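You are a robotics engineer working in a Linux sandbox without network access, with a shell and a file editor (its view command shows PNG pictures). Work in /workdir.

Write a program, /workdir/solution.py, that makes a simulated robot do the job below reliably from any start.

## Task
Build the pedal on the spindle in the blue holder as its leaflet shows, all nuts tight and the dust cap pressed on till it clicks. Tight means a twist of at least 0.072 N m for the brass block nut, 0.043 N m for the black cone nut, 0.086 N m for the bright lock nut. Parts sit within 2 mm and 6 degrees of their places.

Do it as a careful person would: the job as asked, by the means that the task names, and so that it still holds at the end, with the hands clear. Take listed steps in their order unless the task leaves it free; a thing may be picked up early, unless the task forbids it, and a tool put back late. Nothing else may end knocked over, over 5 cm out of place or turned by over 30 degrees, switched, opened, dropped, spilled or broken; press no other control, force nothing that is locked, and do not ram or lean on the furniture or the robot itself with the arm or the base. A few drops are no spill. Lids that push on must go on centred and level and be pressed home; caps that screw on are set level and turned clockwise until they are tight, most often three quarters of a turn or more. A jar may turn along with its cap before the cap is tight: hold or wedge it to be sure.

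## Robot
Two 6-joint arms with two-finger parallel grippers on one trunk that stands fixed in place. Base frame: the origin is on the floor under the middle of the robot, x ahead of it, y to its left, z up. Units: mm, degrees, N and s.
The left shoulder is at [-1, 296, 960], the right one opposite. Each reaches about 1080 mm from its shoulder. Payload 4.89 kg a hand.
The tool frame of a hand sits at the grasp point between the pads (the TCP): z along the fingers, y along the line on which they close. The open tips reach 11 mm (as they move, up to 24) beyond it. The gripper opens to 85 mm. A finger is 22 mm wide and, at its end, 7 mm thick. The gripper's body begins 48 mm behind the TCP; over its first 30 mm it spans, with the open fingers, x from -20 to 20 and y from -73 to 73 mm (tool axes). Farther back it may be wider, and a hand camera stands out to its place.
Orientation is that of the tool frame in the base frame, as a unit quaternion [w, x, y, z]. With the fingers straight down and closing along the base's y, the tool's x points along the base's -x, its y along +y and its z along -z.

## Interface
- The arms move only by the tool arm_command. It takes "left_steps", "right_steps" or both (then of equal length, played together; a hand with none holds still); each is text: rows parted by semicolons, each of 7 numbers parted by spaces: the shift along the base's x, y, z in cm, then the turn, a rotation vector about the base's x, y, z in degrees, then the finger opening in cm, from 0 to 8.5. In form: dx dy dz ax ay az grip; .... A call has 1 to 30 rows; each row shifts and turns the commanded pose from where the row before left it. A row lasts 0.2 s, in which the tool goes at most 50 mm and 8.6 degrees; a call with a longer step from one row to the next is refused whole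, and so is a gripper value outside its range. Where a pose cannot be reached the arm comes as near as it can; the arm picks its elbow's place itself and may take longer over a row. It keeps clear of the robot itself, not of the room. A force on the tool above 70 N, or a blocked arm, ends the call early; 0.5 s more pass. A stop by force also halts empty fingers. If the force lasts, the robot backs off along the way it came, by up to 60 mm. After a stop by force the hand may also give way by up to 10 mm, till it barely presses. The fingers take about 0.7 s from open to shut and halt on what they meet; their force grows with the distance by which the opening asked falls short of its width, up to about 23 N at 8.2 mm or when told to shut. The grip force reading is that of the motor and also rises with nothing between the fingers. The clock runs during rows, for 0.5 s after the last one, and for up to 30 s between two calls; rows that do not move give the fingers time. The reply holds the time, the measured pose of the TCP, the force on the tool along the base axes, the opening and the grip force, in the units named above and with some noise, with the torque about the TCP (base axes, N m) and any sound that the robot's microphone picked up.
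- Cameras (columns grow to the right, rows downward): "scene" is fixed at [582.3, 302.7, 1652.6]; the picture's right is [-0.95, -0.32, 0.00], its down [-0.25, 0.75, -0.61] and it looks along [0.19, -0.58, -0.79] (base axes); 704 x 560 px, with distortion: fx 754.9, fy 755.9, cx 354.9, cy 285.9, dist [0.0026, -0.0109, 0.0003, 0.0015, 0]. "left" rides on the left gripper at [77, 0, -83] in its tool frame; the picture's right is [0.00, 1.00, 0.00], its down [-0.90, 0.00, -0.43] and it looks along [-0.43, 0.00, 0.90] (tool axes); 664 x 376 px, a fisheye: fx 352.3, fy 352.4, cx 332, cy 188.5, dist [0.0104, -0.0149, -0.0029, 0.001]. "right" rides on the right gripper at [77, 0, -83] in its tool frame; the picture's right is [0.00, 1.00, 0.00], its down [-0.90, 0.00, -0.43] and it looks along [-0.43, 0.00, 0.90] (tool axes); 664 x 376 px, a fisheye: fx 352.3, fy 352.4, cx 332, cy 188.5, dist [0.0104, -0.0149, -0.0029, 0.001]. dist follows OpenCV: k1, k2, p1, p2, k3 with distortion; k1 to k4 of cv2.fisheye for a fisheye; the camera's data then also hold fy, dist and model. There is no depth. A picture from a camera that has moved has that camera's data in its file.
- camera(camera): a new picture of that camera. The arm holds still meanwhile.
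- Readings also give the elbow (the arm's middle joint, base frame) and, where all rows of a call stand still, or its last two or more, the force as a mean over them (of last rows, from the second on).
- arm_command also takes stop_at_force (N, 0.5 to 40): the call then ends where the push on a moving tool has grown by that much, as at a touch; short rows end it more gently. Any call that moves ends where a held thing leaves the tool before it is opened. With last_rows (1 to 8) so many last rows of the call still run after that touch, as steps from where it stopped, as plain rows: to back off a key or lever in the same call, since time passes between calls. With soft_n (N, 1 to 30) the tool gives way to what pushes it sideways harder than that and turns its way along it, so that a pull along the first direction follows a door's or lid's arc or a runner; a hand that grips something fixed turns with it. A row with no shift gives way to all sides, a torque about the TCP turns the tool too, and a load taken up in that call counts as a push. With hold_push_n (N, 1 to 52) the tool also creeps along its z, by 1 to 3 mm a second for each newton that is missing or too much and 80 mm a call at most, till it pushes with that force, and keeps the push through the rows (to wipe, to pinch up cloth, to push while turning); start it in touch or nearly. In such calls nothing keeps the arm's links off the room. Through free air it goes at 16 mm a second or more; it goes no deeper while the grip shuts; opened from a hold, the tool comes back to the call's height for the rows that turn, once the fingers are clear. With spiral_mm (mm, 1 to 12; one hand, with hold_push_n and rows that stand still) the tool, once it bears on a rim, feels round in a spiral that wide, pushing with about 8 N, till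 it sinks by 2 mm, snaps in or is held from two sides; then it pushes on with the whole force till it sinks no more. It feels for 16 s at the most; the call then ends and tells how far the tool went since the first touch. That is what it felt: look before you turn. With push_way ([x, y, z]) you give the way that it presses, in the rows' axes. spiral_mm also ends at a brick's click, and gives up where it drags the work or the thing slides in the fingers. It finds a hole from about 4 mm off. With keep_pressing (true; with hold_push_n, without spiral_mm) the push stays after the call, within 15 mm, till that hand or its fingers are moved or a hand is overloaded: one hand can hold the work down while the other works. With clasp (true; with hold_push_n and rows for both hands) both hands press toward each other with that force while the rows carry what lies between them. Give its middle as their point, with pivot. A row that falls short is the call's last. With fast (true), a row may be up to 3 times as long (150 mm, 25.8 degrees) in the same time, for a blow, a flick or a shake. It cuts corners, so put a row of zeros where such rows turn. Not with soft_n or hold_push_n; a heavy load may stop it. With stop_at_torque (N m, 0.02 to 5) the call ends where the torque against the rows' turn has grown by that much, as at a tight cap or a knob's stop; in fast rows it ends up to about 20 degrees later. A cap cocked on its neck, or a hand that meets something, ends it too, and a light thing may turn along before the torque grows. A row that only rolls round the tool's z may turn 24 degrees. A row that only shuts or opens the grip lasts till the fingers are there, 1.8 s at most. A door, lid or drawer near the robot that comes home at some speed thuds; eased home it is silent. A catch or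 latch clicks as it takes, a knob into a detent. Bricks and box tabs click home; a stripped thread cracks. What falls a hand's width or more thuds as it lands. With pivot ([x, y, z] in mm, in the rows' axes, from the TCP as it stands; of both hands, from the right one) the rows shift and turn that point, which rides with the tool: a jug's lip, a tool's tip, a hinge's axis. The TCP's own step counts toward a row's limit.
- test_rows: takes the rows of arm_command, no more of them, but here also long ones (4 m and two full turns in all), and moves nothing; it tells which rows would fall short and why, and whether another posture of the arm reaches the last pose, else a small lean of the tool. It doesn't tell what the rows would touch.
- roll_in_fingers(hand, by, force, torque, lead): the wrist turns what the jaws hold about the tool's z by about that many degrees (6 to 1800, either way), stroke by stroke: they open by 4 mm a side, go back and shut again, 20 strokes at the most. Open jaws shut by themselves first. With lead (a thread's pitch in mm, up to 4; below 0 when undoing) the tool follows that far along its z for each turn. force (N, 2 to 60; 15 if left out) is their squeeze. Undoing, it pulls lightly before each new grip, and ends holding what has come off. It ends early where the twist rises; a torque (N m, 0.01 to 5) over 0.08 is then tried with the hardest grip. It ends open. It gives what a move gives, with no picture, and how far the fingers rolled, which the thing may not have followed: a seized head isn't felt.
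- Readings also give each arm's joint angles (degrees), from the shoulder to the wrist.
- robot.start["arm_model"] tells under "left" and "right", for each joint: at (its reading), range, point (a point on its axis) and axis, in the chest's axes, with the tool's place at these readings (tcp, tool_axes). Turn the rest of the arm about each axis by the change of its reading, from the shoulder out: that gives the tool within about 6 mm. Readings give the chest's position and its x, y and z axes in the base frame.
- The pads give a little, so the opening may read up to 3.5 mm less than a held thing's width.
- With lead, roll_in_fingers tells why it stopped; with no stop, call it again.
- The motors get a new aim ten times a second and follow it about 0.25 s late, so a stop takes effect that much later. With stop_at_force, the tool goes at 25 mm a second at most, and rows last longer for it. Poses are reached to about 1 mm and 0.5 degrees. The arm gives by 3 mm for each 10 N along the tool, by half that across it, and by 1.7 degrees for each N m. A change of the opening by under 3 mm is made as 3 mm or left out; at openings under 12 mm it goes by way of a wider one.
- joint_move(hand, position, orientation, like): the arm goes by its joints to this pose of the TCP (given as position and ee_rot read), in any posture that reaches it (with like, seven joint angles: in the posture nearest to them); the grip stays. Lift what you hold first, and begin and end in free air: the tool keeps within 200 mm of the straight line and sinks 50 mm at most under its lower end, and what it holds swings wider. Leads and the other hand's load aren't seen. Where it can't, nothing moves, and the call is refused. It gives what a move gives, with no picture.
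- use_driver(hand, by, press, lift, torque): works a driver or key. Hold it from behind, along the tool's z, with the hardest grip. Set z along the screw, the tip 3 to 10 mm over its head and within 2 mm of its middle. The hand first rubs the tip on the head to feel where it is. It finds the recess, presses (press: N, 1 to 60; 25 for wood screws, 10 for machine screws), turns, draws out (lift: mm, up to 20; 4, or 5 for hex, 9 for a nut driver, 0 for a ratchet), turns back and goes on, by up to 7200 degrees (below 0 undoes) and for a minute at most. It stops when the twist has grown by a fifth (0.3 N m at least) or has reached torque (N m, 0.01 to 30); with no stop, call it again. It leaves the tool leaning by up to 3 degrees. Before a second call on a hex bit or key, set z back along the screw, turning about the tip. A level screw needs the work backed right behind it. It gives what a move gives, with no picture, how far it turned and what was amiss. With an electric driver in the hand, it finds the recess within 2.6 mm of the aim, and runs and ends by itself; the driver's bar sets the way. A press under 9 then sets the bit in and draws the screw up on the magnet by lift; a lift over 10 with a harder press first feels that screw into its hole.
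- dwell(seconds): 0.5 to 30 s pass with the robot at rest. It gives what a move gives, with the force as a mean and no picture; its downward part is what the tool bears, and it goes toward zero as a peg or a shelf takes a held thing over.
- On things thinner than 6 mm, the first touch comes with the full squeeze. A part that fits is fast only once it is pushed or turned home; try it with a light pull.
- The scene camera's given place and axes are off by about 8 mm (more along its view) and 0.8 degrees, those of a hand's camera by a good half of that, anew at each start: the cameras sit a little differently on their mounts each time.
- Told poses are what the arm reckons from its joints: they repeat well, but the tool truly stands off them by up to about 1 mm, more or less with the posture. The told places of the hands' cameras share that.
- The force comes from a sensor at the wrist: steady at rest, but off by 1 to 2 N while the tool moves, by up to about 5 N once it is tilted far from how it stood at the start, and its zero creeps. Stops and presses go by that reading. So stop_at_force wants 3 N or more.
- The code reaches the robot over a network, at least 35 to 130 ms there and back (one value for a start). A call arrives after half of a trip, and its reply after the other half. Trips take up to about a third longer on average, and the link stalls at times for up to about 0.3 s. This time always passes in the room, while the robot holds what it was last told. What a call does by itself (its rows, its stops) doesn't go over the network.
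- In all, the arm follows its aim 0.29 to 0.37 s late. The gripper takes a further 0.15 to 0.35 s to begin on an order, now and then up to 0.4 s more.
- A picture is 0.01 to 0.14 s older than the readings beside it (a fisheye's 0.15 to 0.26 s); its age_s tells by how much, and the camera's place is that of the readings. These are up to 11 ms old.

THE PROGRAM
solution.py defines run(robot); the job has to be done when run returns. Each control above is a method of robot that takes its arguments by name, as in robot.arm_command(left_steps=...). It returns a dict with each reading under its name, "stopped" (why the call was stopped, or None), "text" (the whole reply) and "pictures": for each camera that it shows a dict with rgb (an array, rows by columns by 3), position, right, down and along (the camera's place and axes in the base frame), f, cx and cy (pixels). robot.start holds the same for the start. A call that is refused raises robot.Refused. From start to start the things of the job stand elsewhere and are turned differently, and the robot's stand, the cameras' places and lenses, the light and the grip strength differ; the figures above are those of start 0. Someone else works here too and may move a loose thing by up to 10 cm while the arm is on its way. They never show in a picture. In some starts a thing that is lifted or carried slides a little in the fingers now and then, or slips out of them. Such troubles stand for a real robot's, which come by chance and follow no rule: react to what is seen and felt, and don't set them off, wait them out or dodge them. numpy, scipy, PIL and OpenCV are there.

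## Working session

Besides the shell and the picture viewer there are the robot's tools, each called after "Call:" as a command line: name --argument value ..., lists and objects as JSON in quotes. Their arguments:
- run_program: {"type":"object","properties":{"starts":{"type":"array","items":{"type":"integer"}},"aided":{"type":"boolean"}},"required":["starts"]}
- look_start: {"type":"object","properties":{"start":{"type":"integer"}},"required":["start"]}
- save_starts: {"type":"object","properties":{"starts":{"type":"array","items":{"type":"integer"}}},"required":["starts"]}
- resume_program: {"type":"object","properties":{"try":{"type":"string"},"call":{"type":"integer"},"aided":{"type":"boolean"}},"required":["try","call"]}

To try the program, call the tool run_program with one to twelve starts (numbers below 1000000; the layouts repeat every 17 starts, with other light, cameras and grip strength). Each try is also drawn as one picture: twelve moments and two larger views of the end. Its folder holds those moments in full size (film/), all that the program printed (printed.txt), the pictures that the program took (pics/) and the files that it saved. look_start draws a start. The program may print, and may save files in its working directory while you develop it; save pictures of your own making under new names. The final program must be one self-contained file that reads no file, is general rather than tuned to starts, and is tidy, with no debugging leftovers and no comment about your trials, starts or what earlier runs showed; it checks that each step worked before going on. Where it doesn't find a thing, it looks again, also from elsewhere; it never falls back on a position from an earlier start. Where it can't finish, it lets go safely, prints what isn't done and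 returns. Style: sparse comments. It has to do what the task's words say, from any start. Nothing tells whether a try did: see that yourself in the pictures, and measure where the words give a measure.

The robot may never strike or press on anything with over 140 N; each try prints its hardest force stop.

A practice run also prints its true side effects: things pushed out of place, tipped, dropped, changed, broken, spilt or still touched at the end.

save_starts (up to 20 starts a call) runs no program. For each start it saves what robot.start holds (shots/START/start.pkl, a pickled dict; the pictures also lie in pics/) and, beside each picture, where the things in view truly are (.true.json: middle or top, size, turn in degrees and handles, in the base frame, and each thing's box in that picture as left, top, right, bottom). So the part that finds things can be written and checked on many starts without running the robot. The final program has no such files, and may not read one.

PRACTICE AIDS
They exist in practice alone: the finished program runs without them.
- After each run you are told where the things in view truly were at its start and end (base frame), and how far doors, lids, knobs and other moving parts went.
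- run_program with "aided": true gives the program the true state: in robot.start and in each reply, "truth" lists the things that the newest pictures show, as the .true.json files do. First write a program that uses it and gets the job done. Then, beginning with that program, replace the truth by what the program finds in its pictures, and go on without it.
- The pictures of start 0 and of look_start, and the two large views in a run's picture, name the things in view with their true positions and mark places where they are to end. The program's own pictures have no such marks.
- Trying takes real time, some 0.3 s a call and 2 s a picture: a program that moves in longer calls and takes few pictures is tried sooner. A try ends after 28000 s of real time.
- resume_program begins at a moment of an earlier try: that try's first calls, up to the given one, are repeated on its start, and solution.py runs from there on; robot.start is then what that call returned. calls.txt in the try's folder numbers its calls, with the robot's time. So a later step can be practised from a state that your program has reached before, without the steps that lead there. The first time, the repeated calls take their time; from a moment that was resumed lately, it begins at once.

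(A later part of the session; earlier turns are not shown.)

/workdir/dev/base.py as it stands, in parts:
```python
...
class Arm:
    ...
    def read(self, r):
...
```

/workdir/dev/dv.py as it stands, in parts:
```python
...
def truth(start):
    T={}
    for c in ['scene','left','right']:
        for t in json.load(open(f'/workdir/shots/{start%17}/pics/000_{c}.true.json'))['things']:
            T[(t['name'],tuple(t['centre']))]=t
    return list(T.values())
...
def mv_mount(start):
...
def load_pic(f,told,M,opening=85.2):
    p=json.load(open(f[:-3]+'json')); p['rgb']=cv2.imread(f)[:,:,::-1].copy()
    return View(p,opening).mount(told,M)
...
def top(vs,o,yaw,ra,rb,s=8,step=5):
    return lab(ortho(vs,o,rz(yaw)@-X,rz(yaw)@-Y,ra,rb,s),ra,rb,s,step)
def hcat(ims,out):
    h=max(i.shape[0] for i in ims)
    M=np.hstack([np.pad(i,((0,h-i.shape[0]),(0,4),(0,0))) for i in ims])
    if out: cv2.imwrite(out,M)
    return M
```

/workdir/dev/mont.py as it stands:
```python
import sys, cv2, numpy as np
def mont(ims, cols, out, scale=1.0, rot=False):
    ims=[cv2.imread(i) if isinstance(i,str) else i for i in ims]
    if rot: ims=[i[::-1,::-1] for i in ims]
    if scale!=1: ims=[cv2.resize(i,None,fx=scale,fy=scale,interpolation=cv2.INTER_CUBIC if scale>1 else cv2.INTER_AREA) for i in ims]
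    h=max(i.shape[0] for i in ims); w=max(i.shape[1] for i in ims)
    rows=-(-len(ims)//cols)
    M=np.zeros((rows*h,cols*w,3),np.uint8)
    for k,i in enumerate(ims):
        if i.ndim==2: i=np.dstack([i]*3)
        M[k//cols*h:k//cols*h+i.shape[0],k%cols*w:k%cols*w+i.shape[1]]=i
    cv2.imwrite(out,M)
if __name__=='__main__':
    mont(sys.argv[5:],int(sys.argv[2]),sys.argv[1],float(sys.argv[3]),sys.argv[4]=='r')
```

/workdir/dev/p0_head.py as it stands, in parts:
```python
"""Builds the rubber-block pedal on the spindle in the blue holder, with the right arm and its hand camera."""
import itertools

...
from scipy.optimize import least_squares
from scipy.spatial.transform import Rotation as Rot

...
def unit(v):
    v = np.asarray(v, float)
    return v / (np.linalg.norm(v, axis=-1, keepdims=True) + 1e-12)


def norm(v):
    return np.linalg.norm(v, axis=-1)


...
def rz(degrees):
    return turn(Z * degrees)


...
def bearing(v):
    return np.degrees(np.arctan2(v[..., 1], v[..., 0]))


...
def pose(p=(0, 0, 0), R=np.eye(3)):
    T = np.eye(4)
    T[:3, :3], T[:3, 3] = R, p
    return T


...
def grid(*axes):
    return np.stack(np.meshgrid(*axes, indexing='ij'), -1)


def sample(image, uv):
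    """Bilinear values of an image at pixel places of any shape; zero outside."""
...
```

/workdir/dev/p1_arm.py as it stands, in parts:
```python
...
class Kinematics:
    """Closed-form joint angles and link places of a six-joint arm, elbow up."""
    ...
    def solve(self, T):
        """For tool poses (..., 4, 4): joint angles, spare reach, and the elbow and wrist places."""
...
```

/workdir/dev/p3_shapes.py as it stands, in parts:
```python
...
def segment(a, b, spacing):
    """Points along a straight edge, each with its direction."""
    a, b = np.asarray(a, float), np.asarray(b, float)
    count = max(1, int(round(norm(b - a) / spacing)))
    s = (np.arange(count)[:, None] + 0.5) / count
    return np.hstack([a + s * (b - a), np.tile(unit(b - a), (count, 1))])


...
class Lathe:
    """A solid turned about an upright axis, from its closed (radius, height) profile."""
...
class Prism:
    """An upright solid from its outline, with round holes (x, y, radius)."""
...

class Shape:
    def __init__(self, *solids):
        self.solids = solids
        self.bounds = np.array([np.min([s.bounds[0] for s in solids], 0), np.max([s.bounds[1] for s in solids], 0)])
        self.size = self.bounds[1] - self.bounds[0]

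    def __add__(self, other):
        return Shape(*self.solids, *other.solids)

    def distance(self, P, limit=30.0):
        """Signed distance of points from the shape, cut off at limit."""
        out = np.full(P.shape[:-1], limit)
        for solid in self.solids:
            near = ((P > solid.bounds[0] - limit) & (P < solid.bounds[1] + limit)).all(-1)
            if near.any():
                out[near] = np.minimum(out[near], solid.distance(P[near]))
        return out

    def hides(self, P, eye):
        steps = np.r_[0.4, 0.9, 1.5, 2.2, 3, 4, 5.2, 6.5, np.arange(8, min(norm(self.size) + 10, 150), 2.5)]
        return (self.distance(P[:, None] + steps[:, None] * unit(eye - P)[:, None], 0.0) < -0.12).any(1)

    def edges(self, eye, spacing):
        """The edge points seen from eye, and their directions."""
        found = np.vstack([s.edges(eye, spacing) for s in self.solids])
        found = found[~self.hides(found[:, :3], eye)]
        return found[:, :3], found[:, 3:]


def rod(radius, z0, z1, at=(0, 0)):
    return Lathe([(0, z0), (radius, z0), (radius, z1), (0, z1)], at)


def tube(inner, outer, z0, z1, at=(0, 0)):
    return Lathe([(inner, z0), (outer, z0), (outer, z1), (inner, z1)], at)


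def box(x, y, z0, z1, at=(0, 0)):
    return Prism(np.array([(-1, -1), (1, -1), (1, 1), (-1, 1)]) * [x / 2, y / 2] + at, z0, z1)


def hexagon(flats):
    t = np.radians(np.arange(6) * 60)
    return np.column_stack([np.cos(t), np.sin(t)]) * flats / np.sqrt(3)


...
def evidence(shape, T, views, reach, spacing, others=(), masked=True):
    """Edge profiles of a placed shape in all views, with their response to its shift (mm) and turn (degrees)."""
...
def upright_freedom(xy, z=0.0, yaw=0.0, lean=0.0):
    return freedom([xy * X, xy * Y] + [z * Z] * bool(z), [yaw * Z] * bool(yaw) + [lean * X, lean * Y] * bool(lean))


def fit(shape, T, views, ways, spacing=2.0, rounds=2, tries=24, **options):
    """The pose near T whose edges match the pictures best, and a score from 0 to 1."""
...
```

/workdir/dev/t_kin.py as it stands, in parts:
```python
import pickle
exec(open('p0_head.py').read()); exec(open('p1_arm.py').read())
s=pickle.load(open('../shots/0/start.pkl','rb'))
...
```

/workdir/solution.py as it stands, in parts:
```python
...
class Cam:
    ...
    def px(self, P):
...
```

View /workdir/pics/m.png

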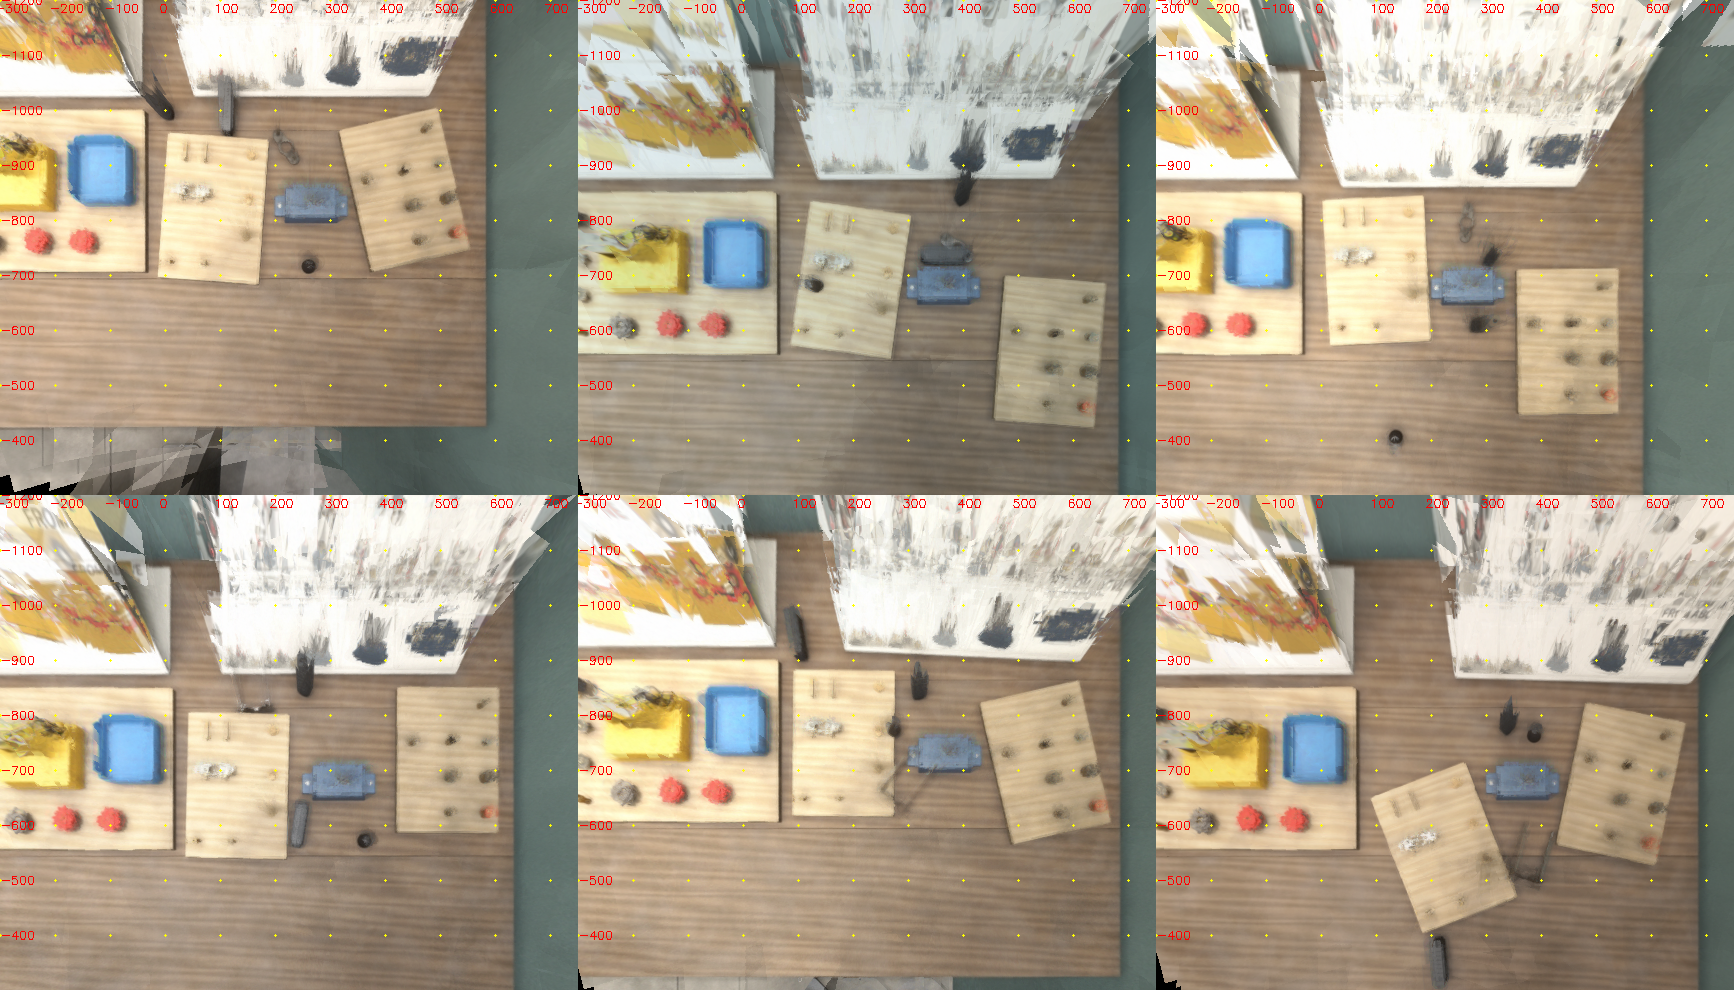

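```bash
cd /workdir/dev; python - <<'E'
import re
s=open('p3_shapes.py').read()
s=s.replace('''class Shape:
''','''class Loft:
    """A convex solid through level outlines (corners, height) with equally many corners."""

    def __init__(self, *levels):
        self.rings = np.array([np.column_stack([corners, np.full(len(corners), z)]) for corners, z in levels])
        corners = self.rings.reshape(-1, 3)
        self.planes = np.unique(ConvexHull(corners).equations.round(4), axis=0)
        self.bounds = np.array([corners.min(0), corners.max(0)])
        self.known = {}

    def distance(self, P):
        return (P @ self.planes[:, :3].T + self.planes[:, 3]).max(-1)

    def edges(self, eye, spacing):
        if spacing not in self.known:
            ends = [(self.rings, np.roll(self.rings, -1, 1)), (self.rings[:-1], self.rings[1:])]
            self.known[spacing] = np.vstack([segment(a, b, spacing) for first, second in ends
                                             for a, b in zip(first.reshape(-1, 3), second.reshape(-1, 3))])
        return self.known[spacing]


class Shape:
''')
s=s.replace('''        self.size = self.bounds[1] - self.bounds[0]

''','''        self.size = self.bounds[1] - self.bounds[0]
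        self.middle = self.bounds.mean(0)

''',1)
s=s.replace('''def rod(radius''','''    @functools.cached_property
    def skin(self):
        """Points on the surface, a few millimetres apart."""
        found = []
        for solid in self.solids:
            size = solid.bounds[1] - solid.bounds[0]
            step = np.clip(np.sort(size)[1] / 20, 2, 4)
            P = grid(*[np.linspace(a, b, int(np.ceil((b - a) / step)) + 1) for a, b in solid.bounds.T]).reshape(-1, 3)
            P = P[abs(solid.distance(P)) < step / 2]
            slope = np.stack([solid.distance(P + 0.05 * a) - solid.distance(P - 0.05 * a) for a in np.eye(3)], -1)
            found.append(P - unit(slope) * solid.distance(P)[:, None])
        return np.vstack(found)


def rod(radius''',1).replace('''found[:, 3:]


    @functools''','''found[:, 3:]

    @functools''')
s=s.replace('''def hexagon(flats):''','''def chamfered(x, y, cut):
    quarter = np.array([(x / 2, y / 2 - cut), (x / 2 - cut, y / 2)])
    return np.vstack([quarter, quarter[::-1] * [-1, 1], -quarter, quarter[::-1] * [1, -1]])


def arc(radius, first, last, count, at=(0, 0)):
    t = np.radians(np.linspace(first, last, count))
    return at + radius * np.column_stack([np.cos(t), np.sin(t)])


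def hexagon(flats):''')
s=s.replace('''    t = np.radians(np.arange(6) * 60)
    return np.column_stack([np.cos(t), np.sin(t)]) * flats / np.sqrt(3)''','''    return arc(flats / np.sqrt(3), 0, 300, 6)''')
open('p3_shapes.py','w').write(s)
s=open('p0_head.py').read()
s=s.replace('import itertools','import functools\nimport itertools').replace('from scipy.spatial.transform','from scipy.spatial import ConvexHull\nfrom scipy.spatial.transform')
open('p0_head.py','w').write(s)
E
cat > p4_kit.py <<'E'
# ---------------------------------------------------------------- the kit (each part's z runs up its bore from its underside)

BOLT = 26.0
_half = np.vstack([arc(10, -90, 90, 9, (BOLT, 0)), arc(14, 45.6, 134.4, 7)])
PLATE_OUTLINE = np.vstack([_half, -_half])
SEAL = Shape(tube(7.5, 11, 0, 4))
CAGE = Shape(tube(4.8, 8.4, 0, 3.6))
CUP = Shape(Lathe([(8.7, 0), (11, 0), (11, 5), (9.5, 5), (9.5, 7), (5.8, 7), (5.8, 11), (4.8, 11), (4.8, 5), (8.7, 4)]))
WASHER = Shape(tube(3.9, 8, 0, 2))
BRASS_NUT = Shape(Prism(hexagon(11), 0, 8, [(0, 0, 2.8)]))
CONE_NUT = Shape(Prism(hexagon(13), 0, 9, [(0, 0, 3.8)]))
LOCK_NUT = Shape(Prism(hexagon(12), 0, 6, [(0, 0, 3.7)]))
BARREL = Shape(tube(6.5, 8, 0, 80))
CAP = Shape(Lathe([(11.2, 0), (13, 0), (13, 20), (11.5, 24), (0, 25), (0, 23), (11.2, 22)]))
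PLATE = Shape(Prism(PLATE_OUTLINE, 0, 3, [(0, 0, 10), (BOLT, 0, 3), (-BOLT, 0, 3)]))
FRAME = Shape(Prism(PLATE_OUTLINE, 0, 3, [(0, 0, 10)]),
              *[Lathe([(0, 3), (3, 3), (3, 80), (2.5, 80), (2.5, 100), (0, 100)], (x, 0)) for x in (-BOLT, BOLT)])
BLOCK = Shape(Loft((chamfered(16.5, 19, 1.5), 0), (chamfered(20.5, 24, 2.5), 7),
                   (chamfered(20.5, 24, 2.5), 75), (chamfered(16.5, 19, 1.5), 82)))

SPINDLE = Shape(Lathe([(0, 25), (11.2, 25), (11.2, 28.5), (6.8, 28.5), (6.8, 32), (4.25, 32), (4.25, 118),
                       (3.5, 118), (3.5, 147), (0, 147)]))
HOLDER = SPINDLE + Shape(box(95, 58, 0, 25), *[box(17.5, 35, 0, 5, (x, 0)) for x in (-56.5, 56.5)],
                         *[rod(4.5, 5, 7, (x, 0)) for x in (-57, 57)],
                         *[rod(1.8, 25, 36, (x, y)) for x in (-28, 28) for y in (-13.3, 13.3)])
E
cat > t_geo.py <<'E'
from dv import *
from scipy.optimize import minimize
def score(shape,T,views,w=.7,**o):
    pr,J=evidence(shape,T,views,3,1.5,**o)
    k=np.exp(-.5*(np.arange(-3,3.25,.5)/w)**2)
    return (pr@k).mean()/w if len(pr) else 0
def tune(make,x0,cases,ways,steps,rounds=3):
    x=np.array(x0,float); Ts=[T for T,_ in cases]
    for r in range(rounds):
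        Ts=[fit(make(x),T,vs,ways,rounds=1,tries=6)[0] for T,(_,vs) in zip(Ts,cases)]
        for i in range(len(x)):
            ds=np.array([-2,-1,0,1,2])*steps[i]*.6**r
            sc=[np.mean([score(make(x+d*np.eye(len(x))[i]),T,vs) for T,(_,vs) in zip(Ts,cases)]) for d in ds]
            x[i]+=ds[np.argmax(sc)]
        print(r,x,round(max(sc),3),[T[2,3].round(2) for T in Ts])
    return x,Ts
if __name__=='__main__':
    cases=[]
    for s,p in ((0,(824.6,-264.5)),(2,(680,-266)),(5,(680,-316))):
        V,told,M=mv_mount(s)
        vs=[v for v in V[3:] if norm(v.eye[:2]-p)<220]
        T,sc=fit(HOLDER,pose([*p,740],rz(-90)),vs,upright_freedom(5,2,3)); print(T[:3,3],bearing(T[:,0]),sc,len(vs))
        cases.append((T,vs[-7:]))
    def make(x):
        return Shape(Lathe([(0,x[2]),(x[3],x[2]),(x[3],x[4]),(x[5],x[4]),(x[5],x[6]),(x[7],x[6]),(x[7],x[8]),(x[9],x[8]),(x[9],x[10]),(0,x[10])]),box(x[0],x[1],0,x[2]),
           *[box(x[11]-x[0]/2,x[12],0,x[13],(s*(x[11]+x[0]/2)/2,0)) for s in(-1,1)],*[rod(x[14],x[2],x[15],(a*x[16],b*x[17])) for a in(-1,1) for b in(-1,1)])
    tune(make,[95,58,25,11.2,28.5,6.8,32,4.25,118,3.5,147,65,35,5,1.8,36,28,13.3],cases,upright_freedom(1,1,.5),[.5,.5,.5,.3,.5,.3,.5,.2,1,.2,1,.5,.5,.5,.2,1,.3,.3])
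E
time python t_geo.py
```

```text
[ 824.61 -264.38  739.49] -89.96784269711263 0.598883362217223 15
[ 674.86 -265.08  740.29] -89.99930614166347 0.5702556617532923 14
[ 674.61 -314.41  739.78] -89.93560956829317 0.5913441730058909 15
0 [ 94.5   58.5   25.    11.5   29.5    6.2   31.5    4.25 119.     3.5  145.    65.    34.5    5.     2.    37.    28.    13.3 ] 1.626 [np.float64(739.73), np.float64(740.22), np.float64(739.95)]
1 [ 94.5   58.5   25.    11.32  29.8    5.84  30.9    4.25 119.     3.5  144.4   65.3   34.5    5.     2.12  37.    28.    13.12] 1.635 [np.float64(739.68), np.float64(739.95), np.float64(739.77)]
2 [ 94.68  58.5   24.82  11.43  29.8    5.62  30.9    4.18 118.64   3.57 144.76  65.12  34.32   5.18   2.12  37.    28.    13.23] 1.642 [np.float64(739.62), np.float64(740.0), np.float64(739.76)]
real	2m6.234s
user	2m7.479s
sys	0m0.380s
```

```bash
cd /workdir/dev; cat > t_map.py <<'E'
from dv import *
V,told,M=mv_mount(2)
t={x['name']:x for x in truth(2)}
ims=[]
for n,ra,rb in (('dust seal',(-245,50),(-185,30)),('chrome barrel',(-225,75),(-165,45))):
    c=np.array(t[n]['centre']); c[2]=749; yaw=t[n]['yaw']+90; print(n,c,yaw)
    vs=[v for v in V[3:] if norm(v.eye[:2]-c[:2])<330]
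    ims.append(top(vs,c,yaw,ra,rb,3.4,20))
hcat(ims,'../pics/m.png')
E
python t_map.py
```

```text
dust seal [ 485. -507.  749.] 1.0
chrome barrel [ 664. -167.  749.] 3.0
```

View /workdir/pics/m.png

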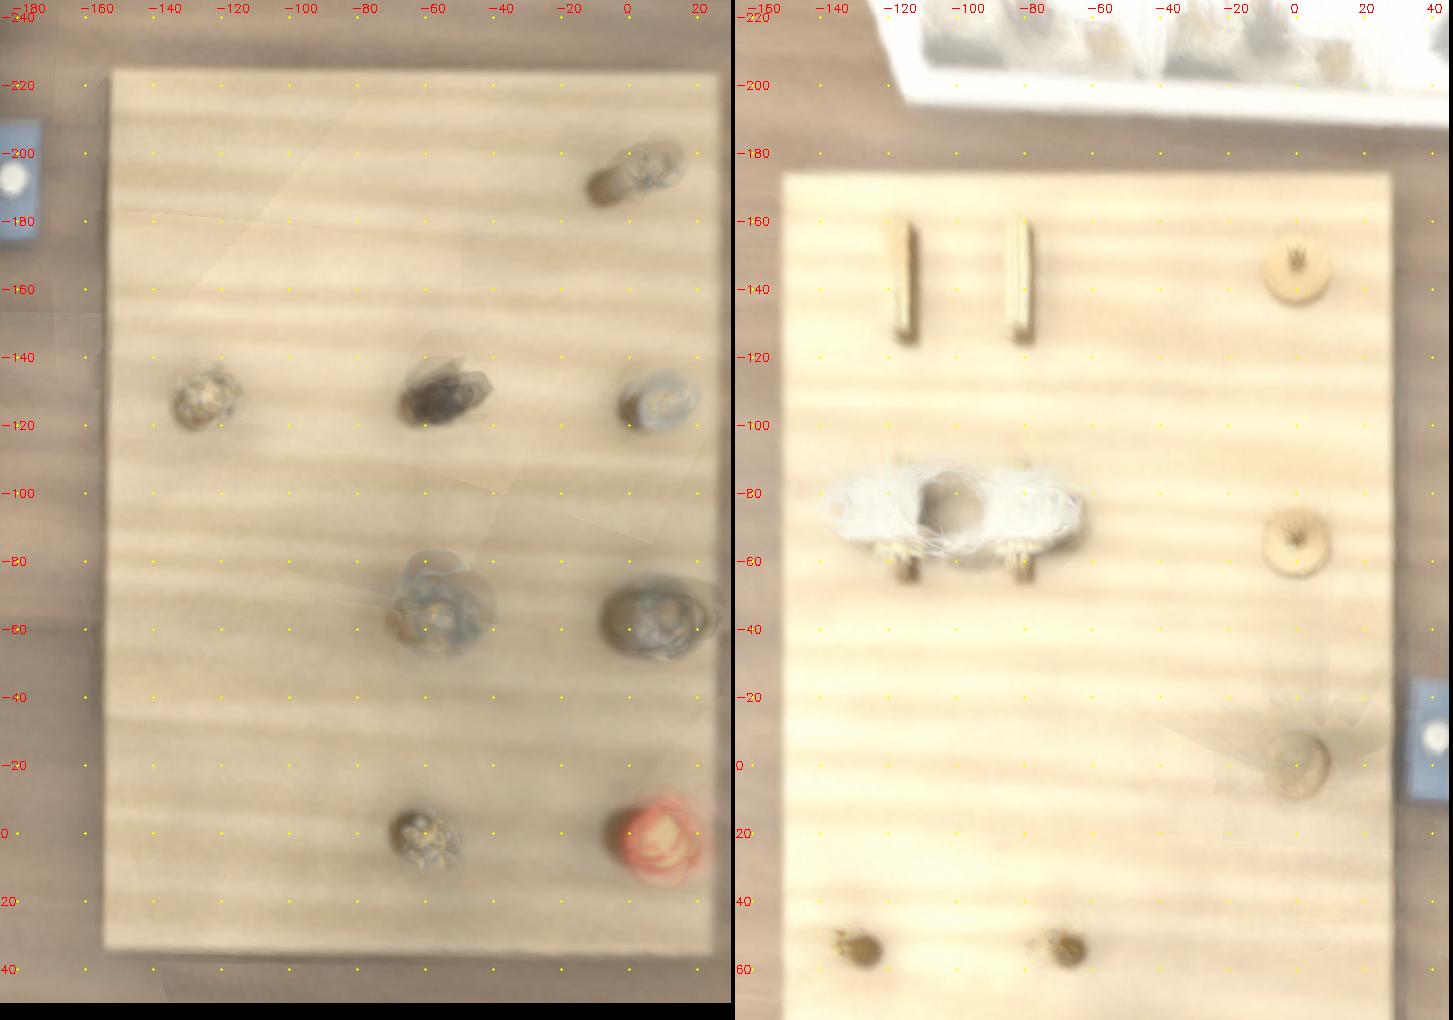

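```bash
cd /workdir/dev; cat > t_col.py <<'E'
from dv import *
H={0:(825,-265),1:(675,-365),2:(675,-265),5:(675,-315),8:(725,-365),14:(675,-365)}
def col(V,P):
    L=[]
    for v in V:
        uv=v.px(P); k=sample(v.free,uv)>.9; L.append(sample(v.tone,uv)[k])
    t=np.vstack(L); f=np.c_[t.mean(1),t[:,0]-t[:,2],t[:,1]-(t[:,0]+t[:,2])/2]
    return ' '.join('%5.2f[%5.2f %5.2f]'%(np.median(c),*np.percentile(c,[10,90])) for c in f.T)
for s in (0,2,8,14):
    V,told,M=mv_mount(s); h=np.array([*H[s],740.]); t={x['name']:x for x in truth(s)}
    g=grid(np.arange(-30,30,4),np.arange(-30,30,4),[0]).reshape(-1,3)
    print(s)
    fr=t['pedal cage frame']
    for n,P in (('table',h+[-200,0,0]+g),('board',np.array(t['outer end plate']['centre'])+[-60,0,-10]+g/2),('wall',h+[0,-380,0]+g),('holder',h+[20,0,25]+g/5),('block',np.array(t['tread block']['centre'])+g/6),('cap',np.array(t['black dust cap']['centre'])+g/6)):
        print('  %-7s'%n,col(V,P))
E
python t_col.py
```

```text
0
  table    4.93[ 4.66  5.04]  0.34[ 0.32  0.36]  0.01[ 0.00  0.02]
  board    5.45[ 5.26  5.51]  0.27[ 0.19  0.36]  0.07[ 0.05  0.09]
  wall     4.69[ 4.61  4.78] -0.05[-0.06 -0.04]  0.10[ 0.09  0.11]
  holder   4.84[ 4.50  5.04] -0.24[-0.31 -0.02] -0.00[-0.02  0.01]
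  block    4.91[ 4.80  5.03]  0.05[ 0.05  0.06]  0.00[-0.00  0.01]
  cap      4.89[ 4.40  5.30]  0.08[ 0.06  0.12] -0.00[-0.01  0.01]
2
  table    4.92[ 4.65  5.06]  0.33[ 0.31  0.36]  0.02[ 0.01  0.02]
  board    5.47[ 5.38  5.51]  0.26[ 0.17  0.35]  0.08[ 0.06  0.10]
  wall     4.71[ 4.58  4.76] -0.05[-0.06 -0.04]  0.11[ 0.10  0.11]
  holder   4.92[ 4.46  5.17] -0.25[-0.33 -0.09]  0.00[-0.01  0.01]
  block    4.01[ 3.84  4.57]  0.02[-0.04  0.15]  0.01[-0.01  0.03]
  cap      4.96[ 4.33  5.33]  0.06[ 0.04  0.14]  0.00[-0.00  0.01]
8
  table    4.89[ 4.64  5.00]  0.33[ 0.30  0.35]  0.02[ 0.01  0.03]
  board    5.43[ 5.27  5.50]  0.28[ 0.20  0.35]  0.07[ 0.05  0.09]
  wall     4.58[ 4.51  4.68] -0.06[-0.08 -0.05]  0.10[ 0.09  0.12]
  holder   4.89[ 4.51  5.02] -0.25[-0.33 -0.06]  0.00[-0.01  0.01]
  block    4.50[ 4.15  4.62]  0.03[ 0.01  0.10]  0.01[-0.00  0.02]
  cap      4.98[ 4.52  5.33]  0.06[ 0.04  0.11]  0.00[-0.01  0.01]
14
  table    4.66[ 4.31  5.03]  0.34[ 0.28  0.38]  0.00[-0.01  0.04]
  board    5.27[ 4.96  5.35]  0.36[ 0.32  0.40]  0.05[ 0.04  0.06]
  wall     4.54[ 4.47  4.59] -0.05[-0.06 -0.04]  0.10[ 0.09  0.11]
  holder   4.75[ 4.40  4.93] -0.25[-0.32 -0.08] -0.01[-0.02  0.00]
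  block    4.58[ 4.34  4.74]  0.03[ 0.01  0.05] -0.00[-0.01  0.01]
  cap      4.64[ 3.99  5.01]  0.09[ 0.06  0.19] -0.01[-0.02 -0.00]
```

```bash
cd /workdir/dev; cat > t_leaf.py <<'E'
from dv import *
for s in (0,2,14):
    V,told,M=mv_mount(s); i,j,a,b=pickle.load(open(f'cache/mv{s}.pkl','rb'))[1]
    C=np.array([v.T for v in V]); a=np.einsum('nij,nj->ni',C[i,:3,:3],a); b=np.einsum('nij,nj->ni',C[j,:3,:3],b)
    n=np.cross(a,b); t=np.sum(np.cross(C[j,:3,3]-C[i,:3,3],b)*n,1)/np.sum(n*n,1); P=C[i,:3,3]+t[:,None]*a
    P=P[(norm(n)>.15)&(P[:,2]>770)&(P[:,0]>850)&(P[:,1]<-120)&(P[:,1]>-700)&(P[:,2]<1200)]
    r=least_squares(lambda x: P[:,0]-x[0]-x[1]*(P[:,2]-740)-x[2]*(P[:,1]+300),[900,.4,0],loss='cauchy',f_scale=1)
    k=abs(r.fun)<2; print(s,r.x,np.degrees(np.arctan(r.x[1:])),k.sum(),len(P),P[k].min(0),P[k].max(0))
E
python t_leaf.py; grep -n -i "block\|stop\|short" ../runs/003_start0/printed.txt | head -20; sed -n 1,34p ex2.py | head -5; grep -n -i "blocked" ../runs/00[346]*/calls.txt | head -5 | cut -c1-400
```

```text
0 [1019.56    0.58   -0.  ] [30.29 -0.14] 547 746 [1035.31 -473.71  770.07] [1097.78 -132.07  872.28]
2 [854.46   0.58  -0.  ] [30.29 -0.23] 823 1164 [ 870.5  -465.16  770.02] [ 955.39 -123.72  910.7 ]
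14 [858.93   0.58   0.02] [30.19  1.39] 933 1216 [ 868.23 -659.62  770.02] [ 955.89 -240.04  908.29]
1:[774, -515, 759] [-53.   90.3 199.3] stopped in row 2 (right hand): the arm was blocked (forearm on something outside); the commanded pose is now the measured one
2:[774, -515, 759] [-15.2  77.  153.3] stopped in row 3 (right hand): the arm was blocked; the commanded pose is now the measured one
3:[760, -451, 759] [-24.1  13.4 153.8] stopped in row 2 (right hand): the arm was blocked (forearm on something outside); the commanded pose is now the measured one
4:[760, -451, 759] [  2.   13.2 126.9] stopped in row 3 (right hand): the arm was blocked (forearm on something outside); the commanded pose is now the measured one
5:[821, -437, 758] [-53.1  13.2  94. ] stopped in row 3 (right hand): the arm was blocked; the commanded pose is now the measured one
6:[821, -437, 758] [-0.  12.8 21.3] stopped in row 3 (right hand): the arm was blocked; the commanded pose is now the measured one
7:[836, -500, 762] [-33.7  64.4  22.3] stopped in row 2 (right hand): the arm was blocked (forearm on something outside); the commanded pose is now the measured one
8:[836, -500, 762] [-2.7 64.7 14.7] stopped in row 2 (right hand): the arm was blocked (forearm on something outside); the commanded pose is now the measured one
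9:[896, -486, 758] [-82.2  50.5  25.5] stopped in row 2 (right hand): the arm was blocked; the commanded pose is now the measured one
10:[896, -486, 758] [-43.3  50.7  19. ] stopped in row 2 (right hand): the arm was blocked (forearm on something outside); the commanded pose is now the measured one
13:[957, -462, 760] [-61.8  29.8   8.2] stopped in row 2 (right hand): the arm was blocked; the commanded pose is now the measured one
14:[957, -462, 760] [-17.3  31.6   2.5] stopped in row 2 (right hand): the arm was blocked (forearm on something outside); the commanded pose is now the measured one
def run(robot):
    a = Arm(robot, 'right')
    a.go([650, -300, 1000], DOWN)
    def shot(t, d, yaw, pitch):
        p, R = view_pose(t, d, yaw, pitch)
```

```bash
cd /workdir/dev; cat > t_wall.py <<'E'
from dv import *
st=pickle.load(open('../shots/0/start.pkl','rb')); K=Kinematics(st,'right')
print(K.base,K.upper,K.fore,K.offset,K.fore_offset,K.link,K.hand,K.range.tolist())
V,told,M=mv_mount(0)
for f in sorted(glob.glob('../runs/003_start0/pics/*right.png'))[1:16]:
    v=load_pic(f,told,M); j,sp,(el,w1,w2,c,ac)=K.solve(v.tool)
    print(f[-13:-10],v.tool[:3,3],'z',v.tool[:3,2],'elbow',el,'w1',w1,'w2',w2,'ac',ac[:2])
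E
python t_wall.py; head -c 1500 ../runs/003_start0/calls.txt
```

```text
[  60.07 -420.18  960.  ] 425.04676130892034 391.9908858085591 134.04616468177684 6.9880193426463695 99.96596424000002 242.00003521126888 [[-170.0, 170.0], [-95.0, 112.0], [2.0, 164.0], [-66.0, 273.0], [-170.0, 170.0], [-175.0, 175.0]]
005 [ 751.51 -424.47  993.61] z [-0.23 -0.   -0.97] elbow [ 305.54 -458.96 1304.89] w1 [ 687.27 -530.33 1251.53] w2 [ 710.62 -405.43 1251.53] ac [0.18 0.98]
008 [ 763.57 -437.78  955.29] z [-0.02 -0.   -1.  ] elbow [ 279.26 -460.7  1321.98] w1 [ 642.88 -539.79 1198.78] w2 [ 669.88 -415.63 1198.78] ac [0.21 0.98]
012 [ 766.53 -437.5   947.78] z [-0.05 -0.   -1.  ] elbow [ 290.37 -462.11 1314.85] w1 [ 655.24 -539.87 1194.53] w2 [ 681.73 -415.6  1194.53] ac [0.21 0.98]
015 [ 766.35 -437.71  929.02] z [ 0.03 -0.   -1.  ] elbow [ 281.62 -461.95 1320.39] w1 [ 634.28 -539.85 1168.02] w2 [ 661.69 -415.78 1168.02] ac [0.22 0.98]
019 [ 798.19 -423.7   887.11] z [-0.1 -0.  -1. ] elbow [ 340.88 -464.26 1276.09] w1 [ 701.66 -530.03 1137.65] w2 [ 724.45 -405.03 1137.65] ac [0.18 0.98]
022 [ 825.35 -424.34  822.29] z [ 0.34  0.   -0.94] elbow [ 338.47 -470.64 1277.27] w1 [ 625.34 -529.99 1016.81] w2 [ 651.08 -405.56 1016.81] ac [0.2  0.98]
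026 [ 833.03 -435.84  819.34] z [ 0.21 -0.   -0.98] elbow [ 350.08 -474.32 1266.06] w1 [ 660.1  -539.83 1035.29] w2 [ 686.37 -415.52 1035.29] ac [0.21 0.98]
029 [ 837.73 -435.2   819.7 ] z [ 0.25  0.   -0.97] elbow [ 350.28 -474.68 1265.81] w1 [ 656.55 -539.73 1029.96] w2 [ 682.95 -415.44 1029.96] ac [0.21 0.98]
033 [ 844.4  -435.5   818.63] z [ 0.21 -0.   -0.98] elbow [ 357.49 -474.56 1258.83] w1 [ 672.64 -539.76 1035.03] w2 [ 698.38 -415.33 1035.03] ac [0.2  0.98]
036 [ 857.29 -435.11  819.96] z [ 0.24 -0.   -0.97] elbow [ 362.3  -474.97 1253.89] w1 [ 678.29 -539.71 1031.15] w2 [ 703.8  -415.24 1031.15] ac [0.2  0.98]
040 [ 905.79 -423.99  799.13] z [-0.29  0.   -0.96] elbow [ 473.78 -476.31 1040.03] w1 [ 860.81 -535.43 1059.3 ] w2 [ 880.   -409.83 1059.3 ] ac [0.15 0.99]
043 [ 886.28 -422.71  803.76] z [ 0.34  0.   -0.94] elbow [ 380.72 -472.96 1234.06] w1 [ 688.62 -530.48  998.38] w2 [ 711.95 -405.58  998.38] ac [0.18 0.98]
047 [ 926.04 -432.02  803.03] z [ 0.1  -0.   -0.99] elbow [ 421.46 -476.34 1176.68] w1 [ 780.83 -539.25 1033.32] w2 [ 802.74 -414.1  1033.32] ac [0.17 0.99]
050 [ 944.01 -430.22  805.69] z [ 0.22  0.   -0.98] elbow [ 420.13 -476.73 1178.8 ] w1 [ 773.35 -539.17 1020.7 ] w2 [ 795.47 -414.05 1020.7 ] ac [0.17 0.98]
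055 [754.9  -17.29 796.59] z [-0.34  0.   -0.94] elbow [ 425.13 -290.33 1134.88] w1 [ 789.27 -168.16 1056.59] w2 [ 748.86  -47.7  1056.59] ac [-0.32  0.95]
1 2.5 s arm_command
2 4.3 s arm_command
3 6.2 s arm_command
4 6.2 s camera
5 8.2 s arm_command
6 9.5 s arm_command
7 9.6 s camera
8 10.5 s arm_command
9 11.5 s arm_command
10 11.6 s camera
11 12.7 s arm_command
12 13.7 s arm_command
13 13.8 s camera
14 14.8 s arm_command
15 16.9 s arm_command
16 17.0 s camera
17 18.5 s arm_command
18 20.7 s arm_command
19 20.9 s camera
20 22.0 s arm_command
21 22.9 s arm_command
22 23.1 s camera
23 24.9 s arm_command
24 25.9 s arm_command
25 26.1 s camera
26 27.1 s arm_command
27 28.0 s arm_command
28 28.1 s camera
29 29.1 s arm_command
30 30.1 s arm_command
31 30.2 s camera
32 31.5 s arm_command
33 33.1 s arm_command
34 33.2 s camera
35 35.1 s arm_command
36 36.0 s arm_command
37 36.1 s camera
38 37.4 s arm_command
39 38.4 s arm_command
40 38.6 s camera
41 40.5 s arm_command
42 41.5 s arm_command
43 41.6 s camera
44 42.6 s arm_command
45 45.8 s arm_command
46 46.7 s arm_command
47 46.8 s camera
48 48.8 s arm_command
49 49.7 s arm_command
50 49.8 s camera
51 51.7 s arm_command
52 52.8 s arm_command
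53 52.9 s camera
54 54.7 s arm_command
55 55.6 s arm_command
56 55.8 s camera
57 57.3 s arm_command
58 59.4 s arm_command
59 60.5 s arm_command
60 60.6 s camera
61 61.8 s arm_command
62 63.3 s arm_command
63 64.2 s arm_command
64 64.4 s camera
65 66.5 s arm_command
66 67.5 s arm_command
67 67.6 s camera
68 68.7 s arm_command
69 69.8 s arm_command
70 69.9 s camera
71 71.3 s arm_command
72 72.6 s arm_command
73 74.2 s arm_command
74 74.3 s camera
75 
```

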